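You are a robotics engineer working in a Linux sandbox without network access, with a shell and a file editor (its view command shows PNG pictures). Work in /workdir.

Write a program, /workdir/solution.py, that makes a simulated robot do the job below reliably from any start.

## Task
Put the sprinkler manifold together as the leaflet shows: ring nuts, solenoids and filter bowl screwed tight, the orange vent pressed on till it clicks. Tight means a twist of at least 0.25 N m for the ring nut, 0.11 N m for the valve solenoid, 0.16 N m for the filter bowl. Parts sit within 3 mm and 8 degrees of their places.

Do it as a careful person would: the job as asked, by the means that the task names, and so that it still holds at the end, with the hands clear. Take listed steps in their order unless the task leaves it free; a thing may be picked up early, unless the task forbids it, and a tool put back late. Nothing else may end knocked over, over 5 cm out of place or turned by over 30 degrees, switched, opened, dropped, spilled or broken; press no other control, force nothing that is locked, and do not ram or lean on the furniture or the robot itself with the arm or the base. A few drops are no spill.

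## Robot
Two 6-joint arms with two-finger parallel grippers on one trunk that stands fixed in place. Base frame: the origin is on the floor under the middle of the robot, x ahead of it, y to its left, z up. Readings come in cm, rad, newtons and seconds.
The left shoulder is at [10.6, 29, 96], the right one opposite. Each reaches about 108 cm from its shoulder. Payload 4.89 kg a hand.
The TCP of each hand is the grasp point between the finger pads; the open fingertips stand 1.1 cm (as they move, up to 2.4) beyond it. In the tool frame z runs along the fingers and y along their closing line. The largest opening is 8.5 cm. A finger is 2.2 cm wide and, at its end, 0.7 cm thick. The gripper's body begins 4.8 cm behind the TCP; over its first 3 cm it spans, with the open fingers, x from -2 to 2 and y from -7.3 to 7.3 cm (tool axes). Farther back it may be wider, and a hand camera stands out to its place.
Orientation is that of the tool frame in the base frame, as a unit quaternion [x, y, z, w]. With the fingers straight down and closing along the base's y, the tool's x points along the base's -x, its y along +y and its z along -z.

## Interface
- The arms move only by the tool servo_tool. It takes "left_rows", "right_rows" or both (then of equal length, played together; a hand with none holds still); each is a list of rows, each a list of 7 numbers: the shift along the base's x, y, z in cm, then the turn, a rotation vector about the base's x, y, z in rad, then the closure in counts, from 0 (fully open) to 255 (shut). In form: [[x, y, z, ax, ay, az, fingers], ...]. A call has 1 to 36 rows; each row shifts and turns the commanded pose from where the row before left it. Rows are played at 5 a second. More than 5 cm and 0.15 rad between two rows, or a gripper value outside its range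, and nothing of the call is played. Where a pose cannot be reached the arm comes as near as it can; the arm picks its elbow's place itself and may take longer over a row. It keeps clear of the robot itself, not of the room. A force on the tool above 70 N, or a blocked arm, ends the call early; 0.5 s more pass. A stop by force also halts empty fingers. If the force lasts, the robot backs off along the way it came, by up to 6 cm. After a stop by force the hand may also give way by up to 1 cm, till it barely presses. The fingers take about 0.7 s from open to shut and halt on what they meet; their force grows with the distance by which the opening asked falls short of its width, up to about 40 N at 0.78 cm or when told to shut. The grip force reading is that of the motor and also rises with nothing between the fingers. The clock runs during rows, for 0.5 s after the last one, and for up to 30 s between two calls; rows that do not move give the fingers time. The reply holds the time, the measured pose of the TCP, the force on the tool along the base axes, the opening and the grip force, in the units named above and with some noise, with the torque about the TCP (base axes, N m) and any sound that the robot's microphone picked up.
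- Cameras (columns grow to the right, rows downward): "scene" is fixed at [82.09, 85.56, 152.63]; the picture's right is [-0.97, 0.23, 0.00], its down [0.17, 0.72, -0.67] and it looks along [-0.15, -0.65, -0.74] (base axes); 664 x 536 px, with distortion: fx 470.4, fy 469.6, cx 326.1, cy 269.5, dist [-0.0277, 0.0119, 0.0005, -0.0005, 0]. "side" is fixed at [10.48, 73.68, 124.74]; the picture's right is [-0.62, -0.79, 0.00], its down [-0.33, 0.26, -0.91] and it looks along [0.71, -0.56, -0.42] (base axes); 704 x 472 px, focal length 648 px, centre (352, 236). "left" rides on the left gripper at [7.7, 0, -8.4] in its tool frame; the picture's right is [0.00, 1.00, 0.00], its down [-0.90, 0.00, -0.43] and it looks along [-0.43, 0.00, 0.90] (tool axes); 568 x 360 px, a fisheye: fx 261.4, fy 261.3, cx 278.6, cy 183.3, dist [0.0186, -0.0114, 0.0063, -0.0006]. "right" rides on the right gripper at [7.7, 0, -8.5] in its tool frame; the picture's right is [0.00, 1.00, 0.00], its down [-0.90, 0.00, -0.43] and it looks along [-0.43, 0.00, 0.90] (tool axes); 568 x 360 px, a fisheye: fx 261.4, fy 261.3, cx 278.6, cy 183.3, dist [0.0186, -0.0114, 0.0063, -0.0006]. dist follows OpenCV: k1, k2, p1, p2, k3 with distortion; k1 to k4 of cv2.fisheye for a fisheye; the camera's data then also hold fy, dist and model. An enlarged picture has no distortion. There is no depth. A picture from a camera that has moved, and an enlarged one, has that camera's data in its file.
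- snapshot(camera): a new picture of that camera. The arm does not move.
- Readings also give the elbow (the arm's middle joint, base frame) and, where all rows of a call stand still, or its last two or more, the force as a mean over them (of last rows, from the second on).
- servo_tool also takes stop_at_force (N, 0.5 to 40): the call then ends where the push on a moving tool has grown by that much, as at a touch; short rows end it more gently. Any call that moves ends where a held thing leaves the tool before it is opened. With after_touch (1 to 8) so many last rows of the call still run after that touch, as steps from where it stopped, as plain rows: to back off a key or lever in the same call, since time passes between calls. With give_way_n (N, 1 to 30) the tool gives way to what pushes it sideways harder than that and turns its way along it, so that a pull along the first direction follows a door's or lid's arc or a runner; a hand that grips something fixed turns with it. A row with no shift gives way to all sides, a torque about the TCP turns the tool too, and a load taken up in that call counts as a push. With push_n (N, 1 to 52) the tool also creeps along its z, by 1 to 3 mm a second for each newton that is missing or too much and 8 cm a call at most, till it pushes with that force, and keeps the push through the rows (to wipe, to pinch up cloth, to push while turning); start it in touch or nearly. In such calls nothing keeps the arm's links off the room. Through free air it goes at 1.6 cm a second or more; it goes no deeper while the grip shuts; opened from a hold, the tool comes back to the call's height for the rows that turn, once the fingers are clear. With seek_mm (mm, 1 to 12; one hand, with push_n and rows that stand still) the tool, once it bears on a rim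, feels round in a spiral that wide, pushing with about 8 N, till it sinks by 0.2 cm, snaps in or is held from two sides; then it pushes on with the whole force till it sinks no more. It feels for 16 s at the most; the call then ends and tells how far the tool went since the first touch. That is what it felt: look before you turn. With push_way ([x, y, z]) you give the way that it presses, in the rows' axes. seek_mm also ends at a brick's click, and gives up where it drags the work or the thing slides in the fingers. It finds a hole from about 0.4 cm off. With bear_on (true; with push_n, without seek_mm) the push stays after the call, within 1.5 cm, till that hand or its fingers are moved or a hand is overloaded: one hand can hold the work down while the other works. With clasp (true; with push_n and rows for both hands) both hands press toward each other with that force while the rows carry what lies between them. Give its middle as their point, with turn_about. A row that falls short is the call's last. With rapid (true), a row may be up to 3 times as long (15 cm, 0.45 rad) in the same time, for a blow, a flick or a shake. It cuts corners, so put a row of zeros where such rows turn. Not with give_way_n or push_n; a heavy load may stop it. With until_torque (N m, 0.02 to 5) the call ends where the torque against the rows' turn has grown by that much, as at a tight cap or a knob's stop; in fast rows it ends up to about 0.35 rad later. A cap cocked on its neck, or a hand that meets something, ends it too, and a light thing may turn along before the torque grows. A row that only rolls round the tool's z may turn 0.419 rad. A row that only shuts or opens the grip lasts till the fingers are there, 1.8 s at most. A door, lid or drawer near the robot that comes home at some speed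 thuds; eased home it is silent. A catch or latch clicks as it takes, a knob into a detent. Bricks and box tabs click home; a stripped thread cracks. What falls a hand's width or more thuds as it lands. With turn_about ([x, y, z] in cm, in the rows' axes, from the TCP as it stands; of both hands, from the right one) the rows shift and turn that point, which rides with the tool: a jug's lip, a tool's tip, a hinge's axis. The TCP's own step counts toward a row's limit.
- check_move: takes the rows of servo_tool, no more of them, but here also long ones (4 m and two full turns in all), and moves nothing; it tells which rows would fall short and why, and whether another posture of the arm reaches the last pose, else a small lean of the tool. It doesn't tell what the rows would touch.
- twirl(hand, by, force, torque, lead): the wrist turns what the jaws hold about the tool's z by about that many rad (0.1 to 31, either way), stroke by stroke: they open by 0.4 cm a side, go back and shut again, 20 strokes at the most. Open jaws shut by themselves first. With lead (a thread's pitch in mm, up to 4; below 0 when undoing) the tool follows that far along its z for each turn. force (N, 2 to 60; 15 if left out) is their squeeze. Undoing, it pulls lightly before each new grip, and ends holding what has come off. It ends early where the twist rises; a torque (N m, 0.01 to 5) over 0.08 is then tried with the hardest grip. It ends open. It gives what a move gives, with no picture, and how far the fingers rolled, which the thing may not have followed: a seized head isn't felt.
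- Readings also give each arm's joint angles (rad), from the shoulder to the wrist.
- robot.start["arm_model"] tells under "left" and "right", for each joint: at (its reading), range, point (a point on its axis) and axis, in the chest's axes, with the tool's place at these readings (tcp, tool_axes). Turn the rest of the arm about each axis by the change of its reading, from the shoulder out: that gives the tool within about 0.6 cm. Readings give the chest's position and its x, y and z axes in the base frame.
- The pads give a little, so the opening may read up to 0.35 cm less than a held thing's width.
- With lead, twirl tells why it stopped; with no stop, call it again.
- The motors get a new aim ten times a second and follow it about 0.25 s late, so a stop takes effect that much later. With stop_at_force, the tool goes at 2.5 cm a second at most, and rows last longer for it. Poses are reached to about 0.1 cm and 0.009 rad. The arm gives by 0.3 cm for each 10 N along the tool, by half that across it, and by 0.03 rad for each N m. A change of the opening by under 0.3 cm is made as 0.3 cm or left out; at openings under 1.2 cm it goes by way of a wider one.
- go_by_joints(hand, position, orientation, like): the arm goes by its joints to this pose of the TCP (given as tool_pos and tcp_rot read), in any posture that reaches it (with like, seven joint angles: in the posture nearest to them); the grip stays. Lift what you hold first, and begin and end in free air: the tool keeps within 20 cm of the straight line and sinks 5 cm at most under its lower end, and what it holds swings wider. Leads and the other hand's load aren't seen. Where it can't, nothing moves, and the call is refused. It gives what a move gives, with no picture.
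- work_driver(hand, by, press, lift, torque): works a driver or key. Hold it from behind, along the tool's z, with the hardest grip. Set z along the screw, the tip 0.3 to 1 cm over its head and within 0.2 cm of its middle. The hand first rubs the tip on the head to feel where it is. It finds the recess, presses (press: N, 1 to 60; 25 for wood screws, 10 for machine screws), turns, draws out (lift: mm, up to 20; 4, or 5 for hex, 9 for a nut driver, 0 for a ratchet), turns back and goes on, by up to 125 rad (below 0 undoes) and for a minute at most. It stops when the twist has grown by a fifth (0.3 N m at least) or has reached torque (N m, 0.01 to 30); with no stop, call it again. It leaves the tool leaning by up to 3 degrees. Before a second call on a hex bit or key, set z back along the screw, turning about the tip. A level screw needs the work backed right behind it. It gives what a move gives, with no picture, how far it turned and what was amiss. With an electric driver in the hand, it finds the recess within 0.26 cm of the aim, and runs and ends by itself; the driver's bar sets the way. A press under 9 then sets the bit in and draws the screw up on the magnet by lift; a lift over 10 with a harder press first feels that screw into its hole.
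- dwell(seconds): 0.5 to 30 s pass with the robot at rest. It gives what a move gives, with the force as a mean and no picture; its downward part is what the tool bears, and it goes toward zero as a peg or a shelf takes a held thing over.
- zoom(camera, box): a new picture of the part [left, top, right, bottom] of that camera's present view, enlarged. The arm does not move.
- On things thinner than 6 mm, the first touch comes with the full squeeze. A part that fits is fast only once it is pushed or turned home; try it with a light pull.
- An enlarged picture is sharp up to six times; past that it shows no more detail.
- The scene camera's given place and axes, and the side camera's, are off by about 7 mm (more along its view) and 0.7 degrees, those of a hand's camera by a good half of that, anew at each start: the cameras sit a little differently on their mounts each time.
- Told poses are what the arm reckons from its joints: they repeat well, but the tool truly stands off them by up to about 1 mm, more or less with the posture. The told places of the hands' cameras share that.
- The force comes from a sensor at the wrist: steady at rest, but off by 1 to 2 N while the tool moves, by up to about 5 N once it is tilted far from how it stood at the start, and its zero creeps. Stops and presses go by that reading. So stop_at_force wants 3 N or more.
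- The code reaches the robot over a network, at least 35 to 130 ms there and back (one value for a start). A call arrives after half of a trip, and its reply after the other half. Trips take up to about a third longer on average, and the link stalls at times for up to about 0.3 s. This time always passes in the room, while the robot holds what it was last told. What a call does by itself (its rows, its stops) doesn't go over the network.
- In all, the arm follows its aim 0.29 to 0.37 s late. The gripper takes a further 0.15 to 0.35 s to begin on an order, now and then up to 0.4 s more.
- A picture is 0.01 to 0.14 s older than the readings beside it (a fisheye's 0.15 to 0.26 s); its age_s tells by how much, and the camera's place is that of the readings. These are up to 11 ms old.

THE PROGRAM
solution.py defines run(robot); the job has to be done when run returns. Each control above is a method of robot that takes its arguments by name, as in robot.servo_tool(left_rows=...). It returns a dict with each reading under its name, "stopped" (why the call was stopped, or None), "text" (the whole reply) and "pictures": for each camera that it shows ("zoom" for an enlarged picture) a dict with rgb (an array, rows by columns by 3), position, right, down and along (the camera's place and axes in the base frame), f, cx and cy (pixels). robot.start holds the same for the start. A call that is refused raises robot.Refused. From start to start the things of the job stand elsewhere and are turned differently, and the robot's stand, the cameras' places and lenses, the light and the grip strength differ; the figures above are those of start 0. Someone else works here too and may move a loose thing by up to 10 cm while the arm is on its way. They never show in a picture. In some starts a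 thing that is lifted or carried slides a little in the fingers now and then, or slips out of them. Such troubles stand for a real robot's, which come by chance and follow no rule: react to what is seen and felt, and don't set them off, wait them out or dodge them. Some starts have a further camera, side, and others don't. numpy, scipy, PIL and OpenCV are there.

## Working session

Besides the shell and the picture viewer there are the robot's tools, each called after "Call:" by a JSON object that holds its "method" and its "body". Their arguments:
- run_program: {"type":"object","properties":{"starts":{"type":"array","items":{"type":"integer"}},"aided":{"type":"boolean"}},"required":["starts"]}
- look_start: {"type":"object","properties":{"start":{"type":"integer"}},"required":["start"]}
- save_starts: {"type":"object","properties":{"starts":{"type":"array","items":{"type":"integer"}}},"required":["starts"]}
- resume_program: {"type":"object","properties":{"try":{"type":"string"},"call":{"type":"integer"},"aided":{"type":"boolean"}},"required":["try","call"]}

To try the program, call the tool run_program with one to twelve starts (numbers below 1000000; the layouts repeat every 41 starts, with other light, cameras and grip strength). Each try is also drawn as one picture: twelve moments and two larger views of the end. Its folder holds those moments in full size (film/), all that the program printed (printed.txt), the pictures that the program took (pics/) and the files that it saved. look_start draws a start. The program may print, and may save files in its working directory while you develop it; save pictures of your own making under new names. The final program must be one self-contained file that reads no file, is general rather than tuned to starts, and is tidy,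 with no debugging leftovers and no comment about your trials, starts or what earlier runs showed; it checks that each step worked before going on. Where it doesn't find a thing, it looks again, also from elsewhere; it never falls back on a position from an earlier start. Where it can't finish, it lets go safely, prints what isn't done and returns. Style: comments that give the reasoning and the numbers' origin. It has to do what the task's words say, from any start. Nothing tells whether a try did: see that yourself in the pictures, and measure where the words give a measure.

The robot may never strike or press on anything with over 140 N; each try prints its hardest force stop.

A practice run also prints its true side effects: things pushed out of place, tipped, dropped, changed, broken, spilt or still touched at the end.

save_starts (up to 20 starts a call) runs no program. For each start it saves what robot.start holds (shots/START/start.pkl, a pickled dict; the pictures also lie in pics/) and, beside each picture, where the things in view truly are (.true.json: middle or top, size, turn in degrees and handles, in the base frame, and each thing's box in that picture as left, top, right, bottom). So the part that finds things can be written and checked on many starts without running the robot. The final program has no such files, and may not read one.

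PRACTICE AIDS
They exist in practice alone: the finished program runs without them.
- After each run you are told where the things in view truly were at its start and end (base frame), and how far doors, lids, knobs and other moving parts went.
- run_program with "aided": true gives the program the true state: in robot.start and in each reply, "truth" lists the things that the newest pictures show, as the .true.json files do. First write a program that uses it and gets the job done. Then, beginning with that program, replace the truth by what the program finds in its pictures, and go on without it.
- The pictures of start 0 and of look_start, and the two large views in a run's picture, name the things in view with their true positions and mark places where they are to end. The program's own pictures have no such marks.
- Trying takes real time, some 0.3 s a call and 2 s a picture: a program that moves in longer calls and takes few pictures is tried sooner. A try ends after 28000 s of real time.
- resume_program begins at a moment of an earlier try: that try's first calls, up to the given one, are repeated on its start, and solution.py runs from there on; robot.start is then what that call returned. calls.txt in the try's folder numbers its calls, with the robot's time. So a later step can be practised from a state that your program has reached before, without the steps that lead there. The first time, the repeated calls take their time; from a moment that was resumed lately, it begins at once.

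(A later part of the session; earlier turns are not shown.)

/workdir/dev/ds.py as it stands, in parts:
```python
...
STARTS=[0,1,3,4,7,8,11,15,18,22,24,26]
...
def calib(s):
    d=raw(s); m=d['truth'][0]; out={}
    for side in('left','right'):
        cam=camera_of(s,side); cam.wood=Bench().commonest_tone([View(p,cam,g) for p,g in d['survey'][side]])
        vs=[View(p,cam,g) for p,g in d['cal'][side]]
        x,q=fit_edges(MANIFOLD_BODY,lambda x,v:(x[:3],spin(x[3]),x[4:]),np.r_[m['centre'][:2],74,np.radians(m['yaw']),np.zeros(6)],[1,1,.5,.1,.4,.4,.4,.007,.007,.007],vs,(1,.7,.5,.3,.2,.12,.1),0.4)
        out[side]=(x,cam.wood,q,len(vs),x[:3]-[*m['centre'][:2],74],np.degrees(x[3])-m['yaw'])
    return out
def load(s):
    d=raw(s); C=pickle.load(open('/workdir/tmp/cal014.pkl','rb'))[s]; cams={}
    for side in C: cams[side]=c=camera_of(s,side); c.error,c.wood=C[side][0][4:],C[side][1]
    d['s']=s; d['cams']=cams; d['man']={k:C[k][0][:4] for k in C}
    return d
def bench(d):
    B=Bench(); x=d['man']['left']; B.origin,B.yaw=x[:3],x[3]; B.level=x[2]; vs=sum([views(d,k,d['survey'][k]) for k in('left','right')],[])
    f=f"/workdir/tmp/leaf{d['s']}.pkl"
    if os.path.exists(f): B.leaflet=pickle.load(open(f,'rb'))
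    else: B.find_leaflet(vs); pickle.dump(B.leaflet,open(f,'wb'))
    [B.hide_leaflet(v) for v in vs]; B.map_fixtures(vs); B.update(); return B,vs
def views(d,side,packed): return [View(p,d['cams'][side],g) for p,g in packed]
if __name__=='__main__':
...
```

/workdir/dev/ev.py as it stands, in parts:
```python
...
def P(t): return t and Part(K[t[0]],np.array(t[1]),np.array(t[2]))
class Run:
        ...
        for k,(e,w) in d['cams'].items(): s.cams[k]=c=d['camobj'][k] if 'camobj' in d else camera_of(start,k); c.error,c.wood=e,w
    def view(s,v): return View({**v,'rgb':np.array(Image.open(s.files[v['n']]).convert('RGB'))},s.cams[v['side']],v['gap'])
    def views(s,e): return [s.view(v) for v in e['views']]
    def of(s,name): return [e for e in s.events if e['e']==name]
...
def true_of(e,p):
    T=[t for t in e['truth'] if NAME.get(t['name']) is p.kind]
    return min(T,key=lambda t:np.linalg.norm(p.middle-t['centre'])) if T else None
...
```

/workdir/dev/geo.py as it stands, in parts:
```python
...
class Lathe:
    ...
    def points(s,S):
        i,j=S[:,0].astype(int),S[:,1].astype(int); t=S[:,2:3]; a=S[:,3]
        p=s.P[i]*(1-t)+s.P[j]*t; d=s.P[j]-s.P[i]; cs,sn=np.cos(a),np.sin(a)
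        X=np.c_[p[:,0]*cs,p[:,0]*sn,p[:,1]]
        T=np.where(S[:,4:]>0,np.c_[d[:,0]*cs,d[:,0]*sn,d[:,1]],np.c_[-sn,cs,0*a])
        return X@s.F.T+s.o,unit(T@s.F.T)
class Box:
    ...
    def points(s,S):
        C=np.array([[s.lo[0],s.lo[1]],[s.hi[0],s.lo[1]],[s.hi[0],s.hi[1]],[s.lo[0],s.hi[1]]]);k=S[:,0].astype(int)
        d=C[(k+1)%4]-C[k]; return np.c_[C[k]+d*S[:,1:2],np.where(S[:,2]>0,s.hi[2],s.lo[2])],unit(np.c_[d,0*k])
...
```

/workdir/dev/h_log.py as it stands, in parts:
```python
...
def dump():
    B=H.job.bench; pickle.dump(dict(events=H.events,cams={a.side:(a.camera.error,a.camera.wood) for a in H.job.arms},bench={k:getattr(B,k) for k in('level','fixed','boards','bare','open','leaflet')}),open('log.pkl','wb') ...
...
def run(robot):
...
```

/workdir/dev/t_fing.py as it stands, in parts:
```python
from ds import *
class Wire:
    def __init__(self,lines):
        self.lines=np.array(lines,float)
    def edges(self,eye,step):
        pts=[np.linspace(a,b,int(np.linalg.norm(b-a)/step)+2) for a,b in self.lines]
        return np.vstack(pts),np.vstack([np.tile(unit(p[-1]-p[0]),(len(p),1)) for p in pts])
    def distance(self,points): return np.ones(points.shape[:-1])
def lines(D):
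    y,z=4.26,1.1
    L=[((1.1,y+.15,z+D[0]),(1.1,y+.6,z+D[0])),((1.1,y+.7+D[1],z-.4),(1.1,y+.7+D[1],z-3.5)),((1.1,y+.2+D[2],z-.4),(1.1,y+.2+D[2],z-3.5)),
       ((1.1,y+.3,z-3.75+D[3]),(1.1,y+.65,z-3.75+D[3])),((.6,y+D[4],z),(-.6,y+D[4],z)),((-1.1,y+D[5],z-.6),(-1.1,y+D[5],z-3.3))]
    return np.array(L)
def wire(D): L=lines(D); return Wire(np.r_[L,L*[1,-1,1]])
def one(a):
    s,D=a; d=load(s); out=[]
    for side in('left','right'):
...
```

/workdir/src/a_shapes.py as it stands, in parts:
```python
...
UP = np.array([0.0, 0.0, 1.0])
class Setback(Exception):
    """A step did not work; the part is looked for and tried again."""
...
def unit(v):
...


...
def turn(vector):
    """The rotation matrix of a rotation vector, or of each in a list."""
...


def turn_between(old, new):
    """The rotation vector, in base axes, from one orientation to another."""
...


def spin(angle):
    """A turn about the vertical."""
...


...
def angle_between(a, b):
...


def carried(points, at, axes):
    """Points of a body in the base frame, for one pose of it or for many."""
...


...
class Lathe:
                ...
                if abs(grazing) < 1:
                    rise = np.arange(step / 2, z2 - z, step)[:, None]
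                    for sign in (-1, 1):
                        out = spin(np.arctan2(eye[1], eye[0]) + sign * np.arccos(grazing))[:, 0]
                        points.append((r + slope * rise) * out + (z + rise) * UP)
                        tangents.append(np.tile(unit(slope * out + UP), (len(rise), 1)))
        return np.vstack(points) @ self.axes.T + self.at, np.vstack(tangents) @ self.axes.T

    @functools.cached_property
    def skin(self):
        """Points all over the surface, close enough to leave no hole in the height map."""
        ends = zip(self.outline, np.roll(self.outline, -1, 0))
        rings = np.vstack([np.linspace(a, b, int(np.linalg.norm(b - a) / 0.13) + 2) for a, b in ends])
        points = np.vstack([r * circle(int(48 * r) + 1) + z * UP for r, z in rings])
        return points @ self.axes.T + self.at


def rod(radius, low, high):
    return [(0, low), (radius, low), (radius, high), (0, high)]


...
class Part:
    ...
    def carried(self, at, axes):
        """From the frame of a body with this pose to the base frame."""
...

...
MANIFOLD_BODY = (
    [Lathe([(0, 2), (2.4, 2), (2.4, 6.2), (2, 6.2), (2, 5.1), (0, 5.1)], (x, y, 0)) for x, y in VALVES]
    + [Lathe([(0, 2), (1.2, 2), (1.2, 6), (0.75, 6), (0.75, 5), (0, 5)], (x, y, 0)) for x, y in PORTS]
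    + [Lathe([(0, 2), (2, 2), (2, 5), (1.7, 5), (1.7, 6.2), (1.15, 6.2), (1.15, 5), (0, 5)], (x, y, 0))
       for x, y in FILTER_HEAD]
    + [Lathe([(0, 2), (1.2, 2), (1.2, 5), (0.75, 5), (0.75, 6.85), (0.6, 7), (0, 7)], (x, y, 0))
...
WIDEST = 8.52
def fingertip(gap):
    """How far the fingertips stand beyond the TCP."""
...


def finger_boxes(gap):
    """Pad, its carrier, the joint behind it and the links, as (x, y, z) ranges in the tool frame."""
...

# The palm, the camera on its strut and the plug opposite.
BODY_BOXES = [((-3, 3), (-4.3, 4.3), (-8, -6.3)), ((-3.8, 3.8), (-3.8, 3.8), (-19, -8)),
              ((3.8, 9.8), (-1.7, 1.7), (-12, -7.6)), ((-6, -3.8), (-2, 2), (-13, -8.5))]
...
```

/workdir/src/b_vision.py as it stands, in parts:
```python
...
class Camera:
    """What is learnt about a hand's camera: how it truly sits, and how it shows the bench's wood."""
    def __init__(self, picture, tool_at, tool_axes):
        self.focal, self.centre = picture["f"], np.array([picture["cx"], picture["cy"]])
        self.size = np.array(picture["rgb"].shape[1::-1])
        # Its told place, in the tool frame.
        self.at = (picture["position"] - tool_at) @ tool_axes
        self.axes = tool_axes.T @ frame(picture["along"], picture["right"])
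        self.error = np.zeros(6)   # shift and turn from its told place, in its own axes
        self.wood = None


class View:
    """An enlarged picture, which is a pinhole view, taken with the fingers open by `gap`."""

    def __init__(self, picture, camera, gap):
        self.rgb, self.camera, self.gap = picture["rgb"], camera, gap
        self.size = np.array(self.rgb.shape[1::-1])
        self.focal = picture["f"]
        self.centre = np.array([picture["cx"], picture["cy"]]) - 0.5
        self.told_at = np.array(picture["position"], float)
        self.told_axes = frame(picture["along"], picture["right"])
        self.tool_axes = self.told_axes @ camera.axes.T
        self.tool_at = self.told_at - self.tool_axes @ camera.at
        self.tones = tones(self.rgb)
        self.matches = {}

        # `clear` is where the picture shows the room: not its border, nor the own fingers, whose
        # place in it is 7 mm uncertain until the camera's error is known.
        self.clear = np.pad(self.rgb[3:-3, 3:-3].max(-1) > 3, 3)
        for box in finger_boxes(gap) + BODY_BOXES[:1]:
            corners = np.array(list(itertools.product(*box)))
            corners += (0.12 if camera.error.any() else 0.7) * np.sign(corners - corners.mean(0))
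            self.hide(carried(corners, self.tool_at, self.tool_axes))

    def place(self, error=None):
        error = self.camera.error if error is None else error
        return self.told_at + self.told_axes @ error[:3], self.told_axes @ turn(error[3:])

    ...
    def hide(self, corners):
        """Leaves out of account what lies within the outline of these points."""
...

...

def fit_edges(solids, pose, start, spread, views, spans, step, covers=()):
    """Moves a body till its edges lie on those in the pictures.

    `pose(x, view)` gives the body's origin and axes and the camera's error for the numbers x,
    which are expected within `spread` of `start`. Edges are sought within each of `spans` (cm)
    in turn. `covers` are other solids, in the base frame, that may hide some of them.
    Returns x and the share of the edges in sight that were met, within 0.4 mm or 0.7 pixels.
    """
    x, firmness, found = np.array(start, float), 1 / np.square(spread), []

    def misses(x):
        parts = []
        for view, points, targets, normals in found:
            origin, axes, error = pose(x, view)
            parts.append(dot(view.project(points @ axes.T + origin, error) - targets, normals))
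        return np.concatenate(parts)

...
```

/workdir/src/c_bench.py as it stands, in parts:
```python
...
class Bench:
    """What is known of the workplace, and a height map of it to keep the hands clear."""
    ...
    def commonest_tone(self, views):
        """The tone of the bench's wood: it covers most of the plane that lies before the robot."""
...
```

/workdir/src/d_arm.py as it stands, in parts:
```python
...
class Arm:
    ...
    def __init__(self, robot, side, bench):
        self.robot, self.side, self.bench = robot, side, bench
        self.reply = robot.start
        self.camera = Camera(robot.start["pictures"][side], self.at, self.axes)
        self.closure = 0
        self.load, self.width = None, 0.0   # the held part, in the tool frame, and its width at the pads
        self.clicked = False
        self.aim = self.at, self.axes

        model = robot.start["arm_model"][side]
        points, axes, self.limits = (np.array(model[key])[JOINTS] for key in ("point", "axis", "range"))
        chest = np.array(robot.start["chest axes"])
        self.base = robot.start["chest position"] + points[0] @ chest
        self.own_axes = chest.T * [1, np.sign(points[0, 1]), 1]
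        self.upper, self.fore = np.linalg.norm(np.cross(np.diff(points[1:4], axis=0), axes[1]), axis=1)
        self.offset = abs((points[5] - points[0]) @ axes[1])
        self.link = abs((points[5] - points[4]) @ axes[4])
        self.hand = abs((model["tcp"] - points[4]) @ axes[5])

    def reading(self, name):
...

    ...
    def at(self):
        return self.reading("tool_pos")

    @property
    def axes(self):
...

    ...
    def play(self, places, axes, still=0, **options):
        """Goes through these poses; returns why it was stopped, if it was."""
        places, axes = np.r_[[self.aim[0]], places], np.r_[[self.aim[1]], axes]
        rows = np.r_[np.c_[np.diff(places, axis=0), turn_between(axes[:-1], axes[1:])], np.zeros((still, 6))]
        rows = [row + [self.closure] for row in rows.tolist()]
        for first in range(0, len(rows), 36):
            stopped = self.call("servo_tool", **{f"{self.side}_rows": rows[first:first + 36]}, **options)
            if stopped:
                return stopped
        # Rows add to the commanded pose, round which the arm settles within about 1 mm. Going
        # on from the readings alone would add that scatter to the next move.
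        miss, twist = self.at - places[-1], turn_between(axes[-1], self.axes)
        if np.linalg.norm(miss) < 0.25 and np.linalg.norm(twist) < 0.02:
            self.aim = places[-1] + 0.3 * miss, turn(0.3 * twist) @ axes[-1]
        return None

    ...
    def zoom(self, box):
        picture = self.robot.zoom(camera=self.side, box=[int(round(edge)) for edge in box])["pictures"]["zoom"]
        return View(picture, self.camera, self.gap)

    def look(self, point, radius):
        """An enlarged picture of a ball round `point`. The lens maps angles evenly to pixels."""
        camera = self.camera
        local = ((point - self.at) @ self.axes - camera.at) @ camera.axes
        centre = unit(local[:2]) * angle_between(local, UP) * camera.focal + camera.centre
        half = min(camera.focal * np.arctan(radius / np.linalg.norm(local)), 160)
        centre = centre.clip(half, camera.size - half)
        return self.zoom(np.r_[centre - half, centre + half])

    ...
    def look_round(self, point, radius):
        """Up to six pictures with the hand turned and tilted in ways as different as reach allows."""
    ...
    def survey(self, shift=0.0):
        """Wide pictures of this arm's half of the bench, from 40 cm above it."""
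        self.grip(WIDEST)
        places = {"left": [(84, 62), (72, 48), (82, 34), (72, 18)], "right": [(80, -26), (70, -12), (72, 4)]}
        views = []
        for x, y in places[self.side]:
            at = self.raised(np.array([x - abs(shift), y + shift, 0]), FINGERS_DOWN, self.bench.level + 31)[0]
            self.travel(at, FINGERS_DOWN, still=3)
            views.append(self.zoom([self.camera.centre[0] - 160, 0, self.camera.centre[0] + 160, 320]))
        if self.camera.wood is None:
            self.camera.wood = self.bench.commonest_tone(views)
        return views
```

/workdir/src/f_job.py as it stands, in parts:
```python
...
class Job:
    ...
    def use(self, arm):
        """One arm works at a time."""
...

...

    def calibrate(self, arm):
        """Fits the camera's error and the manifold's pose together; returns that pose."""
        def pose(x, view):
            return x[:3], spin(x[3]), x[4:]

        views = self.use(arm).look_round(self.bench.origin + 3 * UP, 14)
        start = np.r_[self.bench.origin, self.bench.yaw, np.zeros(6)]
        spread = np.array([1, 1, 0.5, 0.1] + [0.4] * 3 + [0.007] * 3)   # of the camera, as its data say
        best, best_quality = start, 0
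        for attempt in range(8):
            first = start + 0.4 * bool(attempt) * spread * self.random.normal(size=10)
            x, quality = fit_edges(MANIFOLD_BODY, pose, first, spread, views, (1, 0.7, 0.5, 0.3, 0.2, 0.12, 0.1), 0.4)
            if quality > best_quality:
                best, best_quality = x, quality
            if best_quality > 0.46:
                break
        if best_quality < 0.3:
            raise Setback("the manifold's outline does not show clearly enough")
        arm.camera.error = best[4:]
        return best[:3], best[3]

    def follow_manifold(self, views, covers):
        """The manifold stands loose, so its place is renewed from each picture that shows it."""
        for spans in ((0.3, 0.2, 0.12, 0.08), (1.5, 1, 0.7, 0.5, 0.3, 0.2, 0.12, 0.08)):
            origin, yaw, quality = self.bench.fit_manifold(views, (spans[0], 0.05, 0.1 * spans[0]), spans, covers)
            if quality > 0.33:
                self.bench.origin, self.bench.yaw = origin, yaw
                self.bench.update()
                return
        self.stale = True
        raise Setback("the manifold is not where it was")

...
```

```bash
cd /workdir && python3 - <<'EOF'
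import re
p='src/a_shapes.py'; s=open(p).read()
s=s.replace('''def rod(radius, low, high):''','''class Wire:
    """Straight edges, given by their ends, which hide nothing."""

    def __init__(self, lines):
        self.lines = np.array(lines, float)

    def distance(self, points):
        return np.ones(points.shape[:-1])

    def edges(self, eye, step):
        runs = [np.linspace(a, b, int(np.linalg.norm(b - a) / step) + 2) for a, b in self.lines]
        return np.vstack(runs), np.vstack([np.tile(unit(run[-1] - run[0]), (len(run), 1)) for run in runs])


def rod(radius, low, high):''')
s=s.replace('''# The palm, the camera on its strut and the plug opposite.''','''# The edges of the wide open pads that the hand's own camera sees best.
PAD_EDGES = Wire([np.array(line) * [1, side, 1] for side in (-1, 1) for line in (
    [(1.1, 4.41, 0.81), (1.1, 4.86, 0.81)], [(1.1, 4.96, 0.7), (1.1, 4.96, -2.4)],
    [(1.1, 4.45, 0.7), (1.1, 4.45, -2.4)], [(1.1, 4.56, -2.62), (1.1, 4.91, -2.62)],
    [(0.6, 4.27, 1.1), (-0.6, 4.27, 1.1)], [(-1.1, 4.29, 0.5), (-1.1, 4.29, -2.2)])])

# The palm, the camera on its strut and the plug opposite.''')
open(p,'w').write(s)

p='src/b_vision.py'; s=open(p).read()
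s=s.replace('''        self.error = np.zeros(6)   # shift and turn from its told place, in its own axes
        self.wood = None
''','''        self.error = np.zeros(6)   # shift and turn from its told place, in its own axes
        self.wood = None

    def align_to_pads(self, views):
        """Finds the error from where the open pads show. It may be over 0.5 cm, hence many beginnings."""
        best = 0
        for shift in sorted(itertools.product(np.arange(-3, 4) * 0.3, repeat=3), key=np.linalg.norm)[:200]:
            error, quality = fit_edges([PAD_EDGES], lambda x, view: (view.tool_at, view.tool_axes, x), np.zeros(6),
                                       [0.4] * 3 + [0.007] * 3, views, (0.3, 0.2, 0.12, 0.08, 0.06), 0.1,
                                       first=np.r_[shift, 0, 0, 0])
            if quality > best:
                best, self.error = quality, error
            if best > 0.9:
                break

    def turned(self, twist):
        """The error with another turn, but with the point between the fingertips showing where it did."""
        tips = (fingertip(0) * UP - self.at) @ self.axes
        return np.r_[tips - turn(twist) @ turn(-self.error[3:]) @ (tips - self.error[:3]), twist]
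''')
s=s.replace('''    """An enlarged picture, which is a pinhole view, taken with the fingers open by `gap`."""

    def __init__(self, picture, camera, gap):
        self.rgb, self.camera, self.gap = picture["rgb"], camera, gap
''','''    """An enlarged picture, which is a pinhole view."""

    def __init__(self, picture, camera):
        self.rgb, self.camera = picture["rgb"], camera
''')
a=s.index("\n        # `clear` is where the picture shows the room"); b=s.index("    def place(self, error=None):")
s=s[:a]+'''        self.clear = np.pad(self.rgb[3:-3, 3:-3].max(-1) > 3, 3)   # the pixels that count

'''+s[b:]
s=s.replace('''    @functools.cached_property
    def likelihoods(self):''','''    def hide_hand(self, gap):
        for box in finger_boxes(gap) + BODY_BOXES[:1]:
            corners = np.array(list(itertools.product(*box)))
            corners += 0.08 * np.sign(corners - corners.mean(0))
            self.hide(carried(corners, self.tool_at, self.tool_axes))
        return self

    @functools.cached_property
    def likelihoods(self):''')
s=s.replace("def fit_edges(solids, pose, start, spread, views, spans, step, covers=()):","def fit_edges(solids, pose, start, spread, views, spans, step, covers=(), first=None):")
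s=s.replace('''    which are expected within `spread` of `start`. Edges are sought within each of `spans` (cm)
    in turn. `covers` are other solids, in the base frame, that may hide some of them.''','''    which are expected within `spread` of `start`; the fit begins there, or at `first`. Edges are
    sought within each of `spans` (cm) in turn. `covers` are other solids, in the base frame, that
    may hide some of them.''')
s=s.replace("x, firmness, found = np.array(start, float), 1 / np.square(spread), []","x, firmness, found = np.array(start if first is None else first, float), 1 / np.square(spread), []")
open(p,'w').write(s)
for f in ('dev/ds.py','dev/ev.py'):
    s=open(f).read()
    s=s.replace("View(p,cam,g)","View(p,cam).hide_hand(g)").replace("View(p,d['cams'][side],g)","View(p,d['cams'][side]).hide_hand(g)")
    s=s.replace("s.cams[v['side']],v['gap'])","s.cams[v['side']]).hide_hand(v['gap'])")
    open(f,'w').write(s)
EOF
cat dev/t_parts.py | head -30
cat > dev/t_cal2.py <<'EOF'
from ds import *
def one(s):
    d=load(s); out={}; m=d['truth'][0]
    for side in('left','right'):
        cam=d['cams'][side]; e0=cam.error.copy(); t=time.time()
        vs=[View(p,cam) for p,g in d['survey'][side]]; cam.error=np.zeros(6); cam.align_to_pads(vs); e1=cam.error.copy(); t=time.time()-t
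        q=fit_edges([PAD_EDGES],lambda x,v:(v.tool_at,v.tool_axes,x),e1,[1e-3]*6,vs,(.06,),.1)[1]
        vs=views(d,side,d['cal'][side]); m0=d['man'][side]; sp=(1,.7,.5,.3,.2,.12,.1)
        x1,q1=fit_edges(MANIFOLD_BODY,lambda x,v:(x[:3],spin(x[3]),e1),m0,[1,1,.5,.1],vs,sp,0.4)
        x2,q2=fit_edges(MANIFOLD_BODY,lambda x,v:(x[:3],spin(x[3]),cam.turned(x[4:])),np.r_[m0,e1[3:]],[1,1,.5,.1,.005,.005,.005],vs,sp,0.4)
        q0=fit_edges(MANIFOLD_BODY,lambda x,v:(x[:3],spin(x[3]),e0),m0,[1,1,.5,.1],vs,sp[-2:],0.4)[1]
        T=np.r_[m['centre'][:2],74]
        out[side]=dict(e=(e0,e1,cam.turned(x2[4:])),q=(q,q0,q1,q2),off=(m0[:3]-T,x1[:3]-T,x2[:3]-T),t=t,man=(m0,x1,x2[:4]))
    return out
if __name__=='__main__':
    R=dict(zip(STARTS,Pool(2).map(one,STARTS))); pickle.dump(R,open('../tmp/cal2.pkl','wb'))
    for s,o in R.items():
        for side,v in o.items(): print(s,side[0],np.array(v['q']),*v['off'],'drot',(1e3*(v['e'][2]-v['e'][1])[3:]).round(1),round(v['t'],1))
    A=np.array([v['off'] for o in R.values() for v in o.values()]); print(A.mean(0),A.std(0))
    A=np.array([(v['e'][2]-v['e'][1])[3:]*1e3 for o in R.values() for v in o.values()]); print(A.mean(0),A.std(0))
EOF
cd dev && export OMP_NUM_THREADS=1 && time python3 t_cal2.py
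```

```text
from ds import *
def one(s):
    random=np.random.default_rng(0); d=load(s); res=[]; B,_=bench(d)
    for t,side,packed in d['parts']:
        kind=NAME[t['name']]; vs=views(d,side,packed); t0=time.time()
        off=d['man'][side][:3]-[*d['truth'][0]['centre'][:2],74]
        G=search_colours(kind,vs,np.array(t['centre'])+random.uniform(-.7,.7,3),ALL_WAYS,0.8,0.45,B.unrest,random); p0=G[0]
        p,eq,cq=best_pose(G,vs,B.unrest); dt=time.time()-t0
        tilt=np.degrees(angle_between(p.axis,UP)); px={}
        P,Cc,A=kind.dots
        for v in vs:
            sight=unit(p.middle-v.place()[0]); i=int(round(np.degrees(angle_between(p.axis,sight))/10))
            r,c=v.pick(v.project(p.middle+P[i]@frame(p.axis,sight).T))
            for b,(_,col) in enumerate(kind.paint): px.setdefault(col,[]).append(v.tones[r,c][Cc[i]==b]-v.camera.wood)
        res.append(dict(s=s,kind=kind.name,err=p.middle-t['centre']-off,tilt=tilt,tt=t['tilt'],eq=eq,cq=cq,dt=dt,px=px,p=(p.middle,p.axis),im=draw(vs[2],[p])[60:508,60:508],d0=np.linalg.norm(p0.middle-p.middle),da=np.degrees(min(angle_between(p0.axis,p.axis),angle_between(-p0.axis,p.axis)))))
    return res
if __name__=='__main__':
    R=sum(Pool(2).map(one,STARTS),[]); bad=[]
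    for k in LEAFLET_ORDER:
        r=[x for x in R if x['kind']==k.name]; f=lambda key:np.percentile([x[key] for x in r],[0,50,100]); o=[]
        for x in r:
            dt=min(abs(x['tilt']-x['tt']),abs(180-x['tilt']-x['tt']) if k in(SPRING,) else 999); x['te']=dt
            if dt>5 or np.linalg.norm(x['err'])>0.5: o.append(f"{x['s']}:{np.linalg.norm(x['err']):.1f},{x['tilt']:.0f}/{x['tt']}"); bad.append(x['im']); x['bad']=1
        print(k.name,len(r),'cq',f('cq'),'eq',f('eq'),'d0',f('d0')[1:],'te',f('te').round()[1:],'t',f('dt')[1].round(2),'err',np.median([x['err'] for x in r],0),np.median([abs(x['err']) for x in r],0),'\n     BAD',*o)
    if '-c' in sys.argv:
      for col in set(c[0] for c in COLOURS):
        g=[np.vstack(x['px'][col]) for x in R if col in x['px'] and 'bad' not in x]; g=[a for a in g if len(a)]
        if g: a=np.vstack(g); q=np.percentile(a,[5,16,50,84,95],axis=0); print(col,'med',q[2],'sd',(q[3]-q[1])/2,'5%',q[0],'95%',q[4],'between',np.std([np.median(b,0) for b in g],0))
    pickle.dump([{k:v for k,v in x.items() if k!='im'} for x in R],open('../tmp/parts014.pkl','wb'))
    if bad: mont(bad[:24],6,'../tmp/m.png',320)
0 l [0.99 0.61 0.33 0.51] [-0.02 -0.22 -0.11] [ 0.04 -0.27 -0.16] [-0.01 -0.23 -0.1 ] drot [-2.5 -8.6 -8.3] 0.4
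0 r [1.   0.55 0.39 0.51] [-0.21 -0.03 -0.06] [-0.2  -0.02  0.02] [-0.2  -0.03 -0.06] drot [ 7.4 -4.1 -0.7] 1.8
1 l [0.99 0.6  0.43 0.58] [-0.06 -0.05 -0.05] [-0.04 -0.03  0.01] [-0.06 -0.05 -0.04] drot [ 4.2 -4.5 -2. ] 0.8
1 r [0.99 0.49 0.42 0.46] [-0.11  0.25  0.14] [-0.03  0.12  0.05] [-0.02  0.17  0.09] drot [-4.7  5.4 -0.5] 0.5
3 l [1.   0.56 0.34 0.51] [-0.04 -0.27 -0.13] [-0.03 -0.27 -0.18] [-0.05 -0.26 -0.12] drot [-3.2 -6.2 -2.1] 0.3
3 r [0.99 0.57 0.46 0.53] [-0.1  -0.14  0.01] [-0.11 -0.03  0.03] [-0.1  -0.12  0.02] drot [ 2.6 -8.   0.1] 0.3
4 l [1.   0.58 0.27 0.47] [-0.05  0.18 -0.11] [-0.13  0.09 -0.06] [-0.05  0.17 -0.08] drot [ 3.1 12.7  5.7] 0.3
4 r [1.   0.34 0.32 0.45] [-0.04  0.07  0.04] [ 0.2   0.14 -0.08] [0.09 0.18 0.01] drot [-7.9 11.2  2.9] 1.3
7 l [0.99 0.57 0.32 0.45] [ 0.21  0.09 -0.11] [ 0.19  0.09 -0.28] [ 0.2   0.1  -0.16] drot [-12.9   5.6   0.6] 0.2
7 r [1.   0.57 0.44 0.52] [ 0.2  -0.06  0.11] [0.08 0.03 0.04] [ 0.15 -0.05  0.05] drot [-3.5 -5.9 -4.3] 0.6
8 l [1.   0.6  0.4  0.57] [ 0.02 -0.06 -0.07] [ 0.04 -0.05 -0.1 ] [ 0.02 -0.07 -0.08] drot [-2.3 -5.2 -2.8] 0.2
8 r [0.99 0.55 0.48 0.54] [-0.12 -0.04  0.01] [-0.15 -0.02  0.04] [-0.12 -0.04  0.02] drot [ 1.9 -2.3 -2.5] 0.1
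11 l [1.   0.59 0.36 0.54] [-0.04 -0.09 -0.06] [-0.08 -0.02 -0.11] [-0.03 -0.09 -0.07] drot [-3.9 -9.2 -2.9] 0.3
11 r [0.98 0.54 0.43 0.49] [-0.15  0.    0.07] [-0.08 -0.02  0.1 ] [-0.13  0.    0.02] drot [ 8.2  3.6 -1.6] 0.2
15 l [0.99 0.57 0.38 0.51] [ 0.15  0.04 -0.05] [ 0.14  0.06 -0.25] [ 0.15  0.05 -0.1 ] drot [-14.5  -0.5  -0.5] 0.2
15 r [0.99 0.58 0.38 0.5 ] [ 0.08 -0.15  0.01] [ 0.02 -0.11 -0.21] [ 0.09 -0.15 -0.09] drot [-12.5  -7.8  -3.1] 0.7
18 l [0.99 0.62 0.5  0.59] [-0.08 -0.07 -0.07] [-0.08 -0.06  0.01] [-0.08 -0.07 -0.04] drot [ 5.6 -1.2 -0.7] 1.3
18 r [0.99 0.59 0.43 0.54] [0.01 0.03 0.13] [ 0.05 -0.06  0.17] [0.01 0.01 0.13] drot [ 0.5  8.7 -1.3] 0.3
22 l [0.99 0.57 0.34 0.52] [-0.   -0.12  0.04] [ 0.09 -0.13 -0.04] [ 0.   -0.12  0.03] drot [-5.6 -6.  -6.6] 2.2
22 r [0.99 0.56 0.49 0.54] [-0.12 -0.07  0.04] [-0.19 -0.04 -0.05] [-0.12 -0.06 -0.02] drot [-2.2 -7.5  0.6] 0.3
24 l [1.   0.59 0.42 0.55] [-0.23  0.06 -0.07] [-0.22  0.05  0.03] [-0.22  0.06 -0.05] drot [ 8.2 -0.8  1.3] 0.3
24 r [0.98 0.58 0.44 0.54] [-0.06  0.12 -0.04] [ 0.03  0.   -0.08] [-0.04  0.08 -0.09] drot [ 0.3 11.5 -1. ] 0.1
26 l [0.99 0.64 0.39 0.55] [ 0.04 -0.03  0.  ] [ 0.06 -0.06 -0.16] [ 0.04 -0.03 -0.04] drot [-11.7   4.4   0.7] 0.1
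26 r [0.99 0.56 0.47 0.51] [ 0.03 -0.11  0.17] [-0.01 -0.08 -0.08] [ 0.   -0.11 -0.04] drot [-4.  -3.6 -0.3] 0.1
[[-0.03 -0.03 -0.01]
 [-0.02 -0.03 -0.06]
 [-0.02 -0.03 -0.03]] [[0.11 0.12 0.08]
 [0.11 0.1  0.11]
 [0.1  0.11 0.07]]
[-2.07 -0.75 -1.22] [6.5  6.79 2.79]
real	0m37.471s
user	1m11.889s
sys	0m0.576s
```

```bash
cd /workdir/dev && cat > t_d.py <<'EOF'
from ev import *
for s in (0,1,8,4):
    R=Run(15,s); ev=R.events; pv=R.of('parts')[0]['views']; D={}
    for side in('left','right'):
        cam=R.cams[side]; e0=cam.error.copy(); vs=[View({**v,'rgb':np.array(Image.open(R.files[v['n']]).convert('RGB'))},cam) for v in pv if v['side']==side]
        r=[fit_edges([PAD_EDGES],lambda x,v:(v.tool_at+v.tool_axes@x[:3],v.tool_axes@turn(x[3:]),e0),np.zeros(6),[.3]*3+[.005]*3,vs,(.3,.2,.12,.08,.06),0.1,first=np.r_[o,0,0,0]) for o in .2*np.r_[np.eye(3),-np.eye(3),[[0,0,0]]]]
        x,q=max(r,key=lambda r:r[1]); D[side]=x; rows=[]
        for a,b in zip(ev,ev[1:]):
            if a['e']=='pre' and b['e']=='load' and b['views'][0]['side']==side:
                p=P(a['guess']); t0=true_of(a,p); t1=true_of(b,p)
                if t0 and t1:
                    mv=(np.array(t1['centre'])-t0['centre']-2*UP)@b['axes']; rows.append(mv)
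        rows=np.array(rows)
        print(s,side,'d',x[:3],f'q{q:.2f}','n',len(rows),'moved(tool) med',np.median(rows,0) if len(rows) else None,'sd',rows.std(0) if len(rows) else None)
EOF
OMP_NUM_THREADS=1 python3 t_d.py
```

```text
0 left d [-0.04 -0.17  0.03] q0.99 n 20 moved(tool) med [ 0.01 -0.1   0.  ] sd [0.05 0.05 0.05]
0 right d [ 0.05 -0.13 -0.03] q0.99 n 4 moved(tool) med [ 0.04 -0.05  0.04] sd [0.02 0.05 0.04]
1 left d [ 0.07 -0.06 -0.01] q0.99 n 17 moved(tool) med [ 0.01 -0.09  0.  ] sd [0.04 0.1  0.05]
1 right d [-0.06  0.21 -0.1 ] q0.99 n 4 moved(tool) med [0.03 0.2  0.  ] sd [0.04 0.03 0.05]
8 left d [-0.09 -0.1  -0.03] q1.00 n 23 moved(tool) med [ 0.   -0.09  0.  ] sd [0.04 0.08 0.05]
8 right d [ 0.02 -0.06 -0.01] q0.99 n 5 moved(tool) med [-0.04 -0.05  0.03] sd [0.03 0.1  0.04]
4 left d [0.07 0.16 0.  ] q1.00 n 3 moved(tool) med [-0.02  0.2   0.  ] sd [0.02 0.   0.  ]
4 right d [ 0.04  0.12 -0.33] q0.55 n 0 moved(tool) med None sd None
```

```bash
cd /workdir && python3 - <<'EOF'
p='src/b_vision.py'; s=open(p).read()
a=s.index("    def turned(self, twist):"); b=s.index("class View:")
s=s[:a]+'''    def error_with(self, tool_error, twist):
        """The error for another turn of the camera, with the fingertips still showing where they do."""
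        tips = (fingertip(0) * UP - self.at) @ self.axes
        seen = turn(-self.error[3:]) @ (tips - self.error[:3])
        return np.r_[tips + tool_error @ self.axes - turn(twist) @ seen, twist]


'''+s[b:]
s=s.replace('''        self.wood = None

    def align''','''        self.tool_error = np.zeros(3)   # the fingers' shift from their told place, in the tool frame
        self.wood = None

    def align''')
s=s.replace("self.tool_at = self.told_at - self.tool_axes @ camera.at","self.tool_at = self.told_at + self.tool_axes @ (camera.tool_error - camera.at)")
open(p,'w').write(s)

p='src/d_arm.py'; s=open(p).read()
s=s.replace('''Camera(robot.start["pictures"][side], self.at, self.axes)''','''Camera(robot.start["pictures"][side], self.reading("tool_pos"), self.axes)''')
s=s.replace('''        return self.reading("tool_pos")

''','''        return self.reading("tool_pos") + self.axes @ self.camera.tool_error

''')
s=s.replace('''        rows = np.r_[np.c_[np.diff(places, axis=0), turn_between(axes[:-1], axes[1:])], np.zeros((still, 6))]
''','''        shifts = np.diff(places - axes @ self.camera.tool_error, axis=0)
        rows = np.r_[np.c_[shifts, turn_between(axes[:-1], axes[1:])], np.zeros((still, 6))]
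''')
s=s.replace('''        return View(picture, self.camera, self.gap)
''','''        return View(picture, self.camera)
''')
s=s.replace("return self.zoom(np.r_[centre - half, centre + half])","return self.zoom(np.r_[centre - half, centre + half]).hide_hand(self.gap)")
s=s.replace('''        if self.camera.wood is None:
            self.camera.wood = self.bench.commonest_tone(views)
        return views
''','''        if self.camera.wood is None:
            self.camera.align_to_pads(views)
            self.camera.wood = self.bench.commonest_tone(views)
        return [view.hide_hand(WIDEST) for view in views]
''')
open(p,'w').write(s)

p='src/f_job.py'; s=open(p).read()
a=s.index("    def calibrate(self, arm):"); b=s.index("    def follow_manifold")
s=s[:a]+'''    def calibrate(self, arm):
        """Fits the manifold's pose, the tool's error and the camera's turn together; returns that pose."""
        def pose(x, view):
            return x[:3], spin(x[3]), camera.error_with(x[4:7], x[7:])

        camera, views = arm.camera, self.use(arm).look_round(self.bench.origin + 3 * UP, 14)
        start = np.r_[self.bench.origin, self.bench.yaw, np.zeros(6)]
        spread = np.array([1, 1, 0.5, 0.1] + [0.1] * 3 + [0.007] * 3)   # the last six as the robot's data say
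        best, best_quality = start, 0
        for attempt in range(8):
            first = start + 0.5 * bool(attempt) * spread * self.random.normal(size=10)
            x, quality = fit_edges(MANIFOLD_BODY, pose, start, spread, views,
                                   (1, 0.7, 0.5, 0.3, 0.2, 0.12, 0.1), 0.4, first=first)
            if quality > best_quality:
                best, best_quality = x, quality
            if best_quality > 0.5:
                break
        if best_quality < 0.3:
            raise Setback("the manifold's outline does not show clearly enough")
        camera.error, camera.tool_error = camera.error_with(best[4:7], best[7:]), best[4:7]
        arm.aim = arm.at, arm.axes
        return best[:3], best[3]

'''+s[b:]
open(p,'w').write(s)
EOF
cd dev; cat > t_cal2.py <<'EOF'
from ds import *
def one(s):
    d=load(s); out={}; m=d['truth'][0]
    for side in('left','right'):
        cam=d['cams'][side]; e0=cam.error.copy(); t=time.time()
        vs=[View(p,cam) for p,g in d['survey'][side]]; cam.error=np.zeros(6); cam.align_to_pads(vs); w=Bench().commonest_tone(vs)-cam.wood
        vs=views(d,side,d['cal'][side]); J=Job.__new__(Job); J.random=np.random.default_rng(s); J.bench=Bench(); J.use=lambda a:a
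        J.bench.origin=np.r_[m['centre'][:2]+J.random.normal(size=2)*.5,74]; J.bench.yaw=np.radians(m['yaw']+2)
        class A: camera=cam; at=axes=0; look_round=lambda *a:vs
        o,y=J.calibrate(A()); q=fit_edges(MANIFOLD_BODY,lambda x,v:(x[:3],spin(x[3]),cam.error),np.r_[o,y],[1,1,.5,.1],vs,(.1,),0.4)[1]
        out[side]=dict(cam=cam,q=q,off=o-np.r_[m['centre'][:2],74],de=(cam.error-e0)*[1,1,1,100,100,100],w=w,t=time.time()-t)
    return out
if __name__=='__main__':
    R=dict(zip(STARTS,Pool(2).map(one,STARTS)))
    for s,o in R.items():
        for side,v in o.items(): print(s,side[0],round(v['q'],2),v['off'],'d',v['cam'].tool_error,'de',v['de'],abs(v['w']).max().round(3),round(v['t'],1))
EOF
OMP_NUM_THREADS=1 python3 t_cal2.py
cat > t_slide.py <<'EOF'
from ev import *
for s in (0,1,8):
    R=Run(15,s); ev=R.events; line=None
    for a,b in zip(ev,ev[1:]):
        if b['e']!='load': continue
        p=P(b['before']).carried(b['at'],b['axes']); t=true_of(b,p)
        if a['e']=='pre': print(line) if line else 0; held=P(b['before']); line=f"{s} {p.kind.name[:8]} pic{b['views'][0]['n']}:"
        if t is None: line+=' none'; continue
        e=held.carried(b['at'],b['axes']); off=(np.array(t['centre'])-e.middle)@b['axes']
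        line+=f" ({off[0]:.1f},{off[1]:.1f},{off[2]:.1f};{t['tilt']-np.degrees(angle_between(e.axis,UP)):.0f})".replace('0.','.')
    print(line)
EOF
python3 t_slide.py | cut -c1-200
```

```text
0 diaphrag pic23: (.0,.1,.0;-1) (.1,.1,.0;1)
0 diaphrag pic29: (.1,.0,-.1;-0) (.1,.0,-.1;2)
0 diaphrag pic35: (-.3,.0,-.1;-1) (-.2,.1,-.1;-0)
0 diaphrag pic41: (.2,.0,-.2;-1) (.1,.0,-.2;0) (.1,.0,-.1;1) (.0,.0,-.2;1) (.1,.0,-.2;1) (.1,.0,-.1;0) (.0,.0,-.2;0) (.1,-.0,-.2;0)
0 diaphrag pic53: (-.1,.0,-.1;-1) (.0,.0,.1;0)
0 diaphrag pic63: (.1,.1,.0;-0) (.1,.1,.0;-0)
0 spring pic73: (-.1,.1,-.1;-1)
0 spring pic78: (-.1,-.0,-.2;2) (-.0,.1,-.2;176)
0 spring pic84: (-.0,-.0,-.1;0)
0 spring pic89: (.0,.1,-.2;2) (.0,-.0,-.1;172)
0 spring pic95: (.1,.0,-.3;179) (.1,.1,-.2;159)
0 spring pic112: (.2,.1,-.2;180) (.1,.1,-.2;178)
0 bonnet pic122: (-.1,.1,-.1;-0) (.0,.0,-.2;-0)
0 bonnet pic132: (-.0,.0,.1;1) (-.0,.1,.0;1)
0 ring nut pic142: (.1,.1,-.2;0) (.1,.1,-.2;-0)
0 ring nut pic155: (.2,.1,-.1;-0) (.2,.1,-.1;0)
0 solenoid pic168: (-.1,-.1,-.0;0) (-.1,.1,-.1;-1)
0 solenoid pic174: (.1,.1,-.1;1) (.0,.1,-.1;-0)
0 solenoid pic187: (-.1,-.1,.0;0) (-.0,-.0,-.1;-0)
0 solenoid pic193: (.1,.1,-.2;1) (.1,.1,-.1;-1)
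0 filter s pic206: (-.0,.2,.0;1) (-.1,.1,-.0;-1)
0 filter b pic216: (-.1,-.1,-.1;-0) (-.1,-.0,-.1;-0)
0 filter b pic222: (.2,.1,-.1;-0) (.1,.0,-.1;-0)
0 air vent pic238: (-.1,-.1,.1;-2) (-.1,-.2,.1;2)
0 air vent pic244: (.1,.1,-.1;-1) (.1,.1,-.0;2)
1 diaphrag pic23: (-.0,-.0,.1;-0) (.0,.0,.1;1)
1 diaphrag pic33: (.0,-.1,.2;1) (.0,.0,.1;1) (-.0,-.0,.2;2) (.0,-.0,.2;1) (-.0,.0,.2;2) (-.0,-.0,.1;2) (-.0,.0,.2;1)
1 diaphrag pic44: (-.0,.1,-.0;-1) (.0,-.0,.0;1)
1 diaphrag pic50: (.1,-.0,.1;-1) (.1,-.0,-.0;1)
1 diaphrag pic56: (-.0,.0,.1;-1) (-.2,-.0,.0;-0)
1 spring pic66: (-.1,.0,-.2;-0) (-.0,-.1,-.3;-0)
1 spring pic76: (-.1,-.0,-.1;-2) (-.1,-.0,-.1;3)
1 bonnet pic86: (-.2,.0,.1;-0) (-.1,-.0,.1;-0)
1 bonnet pic96: (-.1,.0,-.1;-0) (-.0,.0,-.1;-0)
1 ring nut pic106: (.1,-.0,-.1;-1) (.1,.0,-.1;-1)
1 ring nut pic119: (.1,.0,-.1;-1) (.0,.0,-.1;-1)
1 ring nut pic126: (.1,-.0,-.0;-0) (.2,-.0,-.1;-1)
1 solenoid pic139: (.1,-.1,.1;-0) (.2,-.0,.0;1)
1 solenoid pic145: (-.1,-.0,-.1;1) (-.0,-.0,.1;-1)
1 solenoid pic158: (.3,.0,-.1;-1) (.2,-.1,-.1;0)
1 solenoid pic164: (-.1,-.0,.0;-0) (-.1,.0,-.0;1)
1 filter s pic180: (-.2,.1,-.0;1) (-.1,.1,-.0;-1)
1 filter b pic190: (-.0,-.0,.2;-1) (-.2,-.2,.3;0)
1 filter b pic196: (-.0,-.0,-.1;-0) (-.0,-.1,-.0;-0)
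1 air vent pic212: (.1,-.0,.3;-2) (.1,-.0,.3;2)
1 air vent pic218: (-.1,-.0,.2;-1) (-.2,-.0,.2;1)
8 diaphrag pic23: (-.1,.0,.1;1) (-.0,-.0,.1;0)
8 diaphrag pic29: (.1,.0,.2;0) (.1,-.1,.2;0) (.1,.0,.2;1) (.1,-.0,.2;-5)
8 diaphrag pic39: (.1,-.0,-.0;-1) (.1,-.0,.0;1)
8 diaphrag pic45: (.0,-.0,.0;-1) (.1,.0,.0;1) (.1,.0,.0;0) (.0,-.1,.0;-0) (.1,.0,.0;-0) (.1,.0,.1;0) (.1,.0,.0;-0) (.1,.0,.0;0) (.1,-.1,.0;0) (.1,.0,.0;0) (.0,.0,.0;0) (.1,.0,.1;-0) (.0,.0,.1;-0)
8 diaphrag pic62: (.1,-.0,.0;0) (.0,-.0,-.0;1)
8 diaphrag pic68: (-.1,.0,-.0;-1) (.0,.0,.0;2) (-.0,.0,.0;2)
8 diaphrag pic75: (.1,.0,-.1;-0) (.2,.0,-.2;1)
8 diaphrag pic81: (.1,-.0,.0;-0) (.0,-.0,.0;1) (.1,-.0,-.0;1) (.1,-.0,-.0;-1) (.0,-.0,.0;-3)
8 diaphrag pic93: (-.1,-.0,-.1;-0) (-.0,.0,-.0;-1)
8 diaphrag pic103: (.0,.0,.0;-0) (-.0,-.0,.0;1)
8 diaphrag pic109: (-.0,-.0,.0;-0) (.0,.0,.1;2)
8 spring pic119: (.1,-.0,-.1;-0) (.0,.1,-.1;1)
8 spring pic129: (.1,-.1,-.2;-0) (.1,-.0,-.2;0)
8 bonnet pic139: (.1,-.0,-.0;-1) (.1,.0,-.0;1)
8 bonnet pic149: (-.0,.0,-.0;-1) (.0,-.0,.0;-1)
8 ring nut pic159: (.1,-.0,-.0;-1) (.1,.0,-.0;-1)
8 ring nut pic172: (.1,-.0,-.1;-1) (.1,-.0,-.2;1)
8 solenoid pic185: (-.1,-.0,.1;0) (-.1,.0,.1;1)
8 solenoid pic191: (.1,.0,-.1;-0) (.0,.0,-.0;-0)
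8 solenoid pic204: (-.1,.0,.2;0) (-.1,.0,.2;1)
8 solenoid pic210: (-.1,.0,-.1;-0) (-.0,.0,.0;0)
8 filter s pic223: (.1,.0,.1;0) (.1,.1,.2;3)
8 filter s pic229: (.1,.1,-.1;1) (.1,.1,-.1;-0)
8 filter b pic242: (-.1,-.1,.2;3) (.0,-.0,.2;-1)
8 filter b pic248: (.1,-.0,-.0;-0) (.1,-.1,-.1;-0)
8 air vent pic261: (-.0,-.0,.1;2)
8 air vent pic266: (-.2,.0,.2;2) (-.2,.0,.2;1)
8 air vent pic272: (.0,-.0,.0;-2) (.0,-.1,.0;2)multiprocessing.pool.RemoteTraceback: 
"""
Traceback (most recent call last):
  File "/workdir/dev/t_cal2.py", line 10, in one
    o,y=J.calibrate(A()); q=fit_edges(MANIFOLD_BODY,lambda x,v:(x[:3],spin(x[3]),cam.error),np.r_[o,y],[1,1,.5,.1],vs,(.1,),0.4)[1]
        ~~~~~~~~~~~^^^^^
  File "<string>", line 1388, in calibrate
lib.Setback: the manifold's outline does not show clearly enough
"""

The above exception was the direct cause of the following exception:

Traceback (most recent call last):
  File "/workdir/dev/t_cal2.py", line 14, in <module>
    R=dict(zip(STARTS,Pool(2).map(one,STARTS)))
                      ~~~~~~~~~~~^^^^^^^^^^^^
lib.Setback: the manifold's outline does not show clearly enough
```

```bash
cd /workdir/dev; python3 - <<'EOF'
s=open('t_cal2.py').read()
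s=s.replace("        o,y=J.calibrate(A()); q=","""        try: o,y=J.calibrate(A())
        except Setback: o,y=J.bench.origin,J.bench.yaw
        q=""")
s=s.replace("t=time.time()-t)","t=time.time()-t,o0=J.bench.origin-np.r_[m['centre'][:2],74])").replace("round(v['t'],1))","round(v['t'],1),v['o0'])")
open('t_cal2.py','w').write(s)
EOF
OMP_NUM_THREADS=1 python3 t_cal2.py
```

```text
0 l 0.61 [-0.02 -0.22 -0.11] d [-0.06 -0.16  0.04] de [ 0.02 -0.   -0.   -0.01 -0.07  0.02] 0.008 1.8 [ 0.06 -0.07  0.  ]
0 r 0.55 [-0.21 -0.03 -0.06] d [ 0.06 -0.11 -0.05] de [ 0.01  0.01  0.    0.05 -0.03 -0.02] 0.008 3.3 [ 0.06 -0.07  0.  ]
1 l 0.6 [-0.06 -0.05 -0.05] d [ 0.07 -0.07 -0.01] de [ 0.01  0.02  0.    0.06 -0.04 -0.  ] 0.001 2.2 [0.17 0.41 0.  ]
1 r 0.49 [-0.09  0.24  0.12] d [-0.03  0.15 -0.07] de [-0.06 -0.03  0.01 -0.11  0.2  -0.05] 0.001 9.5 [0.17 0.41 0.  ]
3 l 0.18 [ 1.02 -1.28  0.  ] d [0. 0. 0.] de [ 0.08 -0.02 -0.09 -0.04  0.1  -0.42] 0.003 9.3 [ 1.02 -1.28  0.  ]
3 r 0.17 [ 1.02 -1.28  0.  ] d [0. 0. 0.] de [ 0.09 -0.    0.08 -0.12  0.07  0.12] 0.0 9.3 [ 1.02 -1.28  0.  ]
4 l 0.58 [-0.05  0.18 -0.1 ] d [0.05 0.18 0.01] de [-0.02  0.01 -0.    0.03  0.08 -0.02] 0.005 1.8 [-0.33 -0.09  0.  ]
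4 r 0.59 [0.08 0.19 0.07] d [-0.1   0.14 -0.06] de [-0.34 -0.28 -0.19 -1.01  0.63  0.46] 0.001 2.8 [-0.33 -0.09  0.  ]
7 l 0.57 [ 0.21  0.1  -0.12] d [-0.2   0.05  0.05] de [-0.02 -0.02 -0.   -0.08  0.07 -0.05] 0.003 1.7 [0.   0.15 0.  ]
7 r 0.57 [ 0.2  -0.06  0.09] d [-0.11 -0.09  0.03] de [ 0.03 -0.03 -0.   -0.05 -0.1   0.  ] 0.003 2.0 [0.   0.15 0.  ]
8 l 0.32 [-0.19 -0.02 -0.04] d [-0.1   0.14  0.07] de [ 0.17 -0.03  0.08 -0.11  0.23 -1.27] 0.003 9.4 [-0.87 -0.67  0.  ]
8 r 0.37 [-0.27 -0.    0.1 ] d [-0.08  0.05 -0.05] de [-0.03  0.14 -0.01  0.23  0.91 -0.46] 0.007 9.2 [-0.87 -0.67  0.  ]
11 l 0.59 [-0.04 -0.09 -0.06] d [-0.01 -0.14 -0.04] de [ 0.01 -0.01 -0.   -0.04 -0.04 -0.03] 0.003 4.0 [0.02 0.68 0.  ]
11 r 0.54 [-0.15  0.01  0.04] d [ 0.07  0.04 -0.09] de [ 0.02 -0.02  0.02  0.   -0.08  0.03] 0.003 1.6 [0.02 0.68 0.  ]
15 l 0.33 [ 0.03  0.   -0.07] d [-0.07  0.05 -0.02] de [-0.02 -0.12 -0.06 -0.39  0.29 -0.85] 0.005 9.5 [-0.72 -0.47  0.  ]
15 r 0.59 [ 0.08 -0.15 -0.01] d [-0.11 -0.13 -0.09] de [ 0.02 -0.    0.03  0.04 -0.05 -0.13] 0.004 4.4 [-0.72 -0.47  0.  ]
18 l 0.62 [-0.08 -0.07 -0.06] d [ 0.07 -0.03  0.  ] de [ 0.01  0.01 -0.    0.02 -0.06 -0.  ] 0.009 2.7 [-0.22 -0.57  0.  ]
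18 r 0.59 [0.01 0.03 0.13] d [ 0.    0.09 -0.01] de [-0.    0.01  0.    0.03  0.01  0.01] 0.001 5.1 [-0.22 -0.57  0.  ]
22 l 0.57 [-0.   -0.12  0.04] d [-0.09 -0.1   0.03] de [ 0.02 -0.04 -0.01 -0.16 -0.1   0.03] 0.01 5.0 [-0.7 -0.6  0. ]
22 r 0.56 [-0.12 -0.07  0.03] d [-0.02 -0.06 -0.08] de [ 0.03 -0.03  0.01 -0.07 -0.17  0.06] 0.006 2.9 [-0.7 -0.6  0. ]
24 l 0.2 [0.68 0.17 0.  ] d [0. 0. 0.] de [ 0.    0.12  0.05  0.11  0.   -0.09] 0.003 9.4 [0.68 0.17 0.  ]
24 r 0.49 [ 0.04  0.01 -0.07] d [ 0.08  0.07 -0.13] de [-0.07 -0.12 -0.11 -0.29 -0.08 -0.23] 0.002 8.7 [0.68 0.17 0.  ]
26 l 0.18 [-0.96 -1.51  0.  ] d [0. 0. 0.] de [ 0.02 -0.16 -0.05 -0.08 -0.33  0.18] 0.003 8.7 [-0.96 -1.51  0.  ]
26 r 0.18 [-0.96 -1.51  0.  ] d [0. 0. 0.] de [-0.01 -0.22  0.07  0.02  0.29 -0.11] 0.008 8.6 [-0.96 -1.51  0.  ]
```

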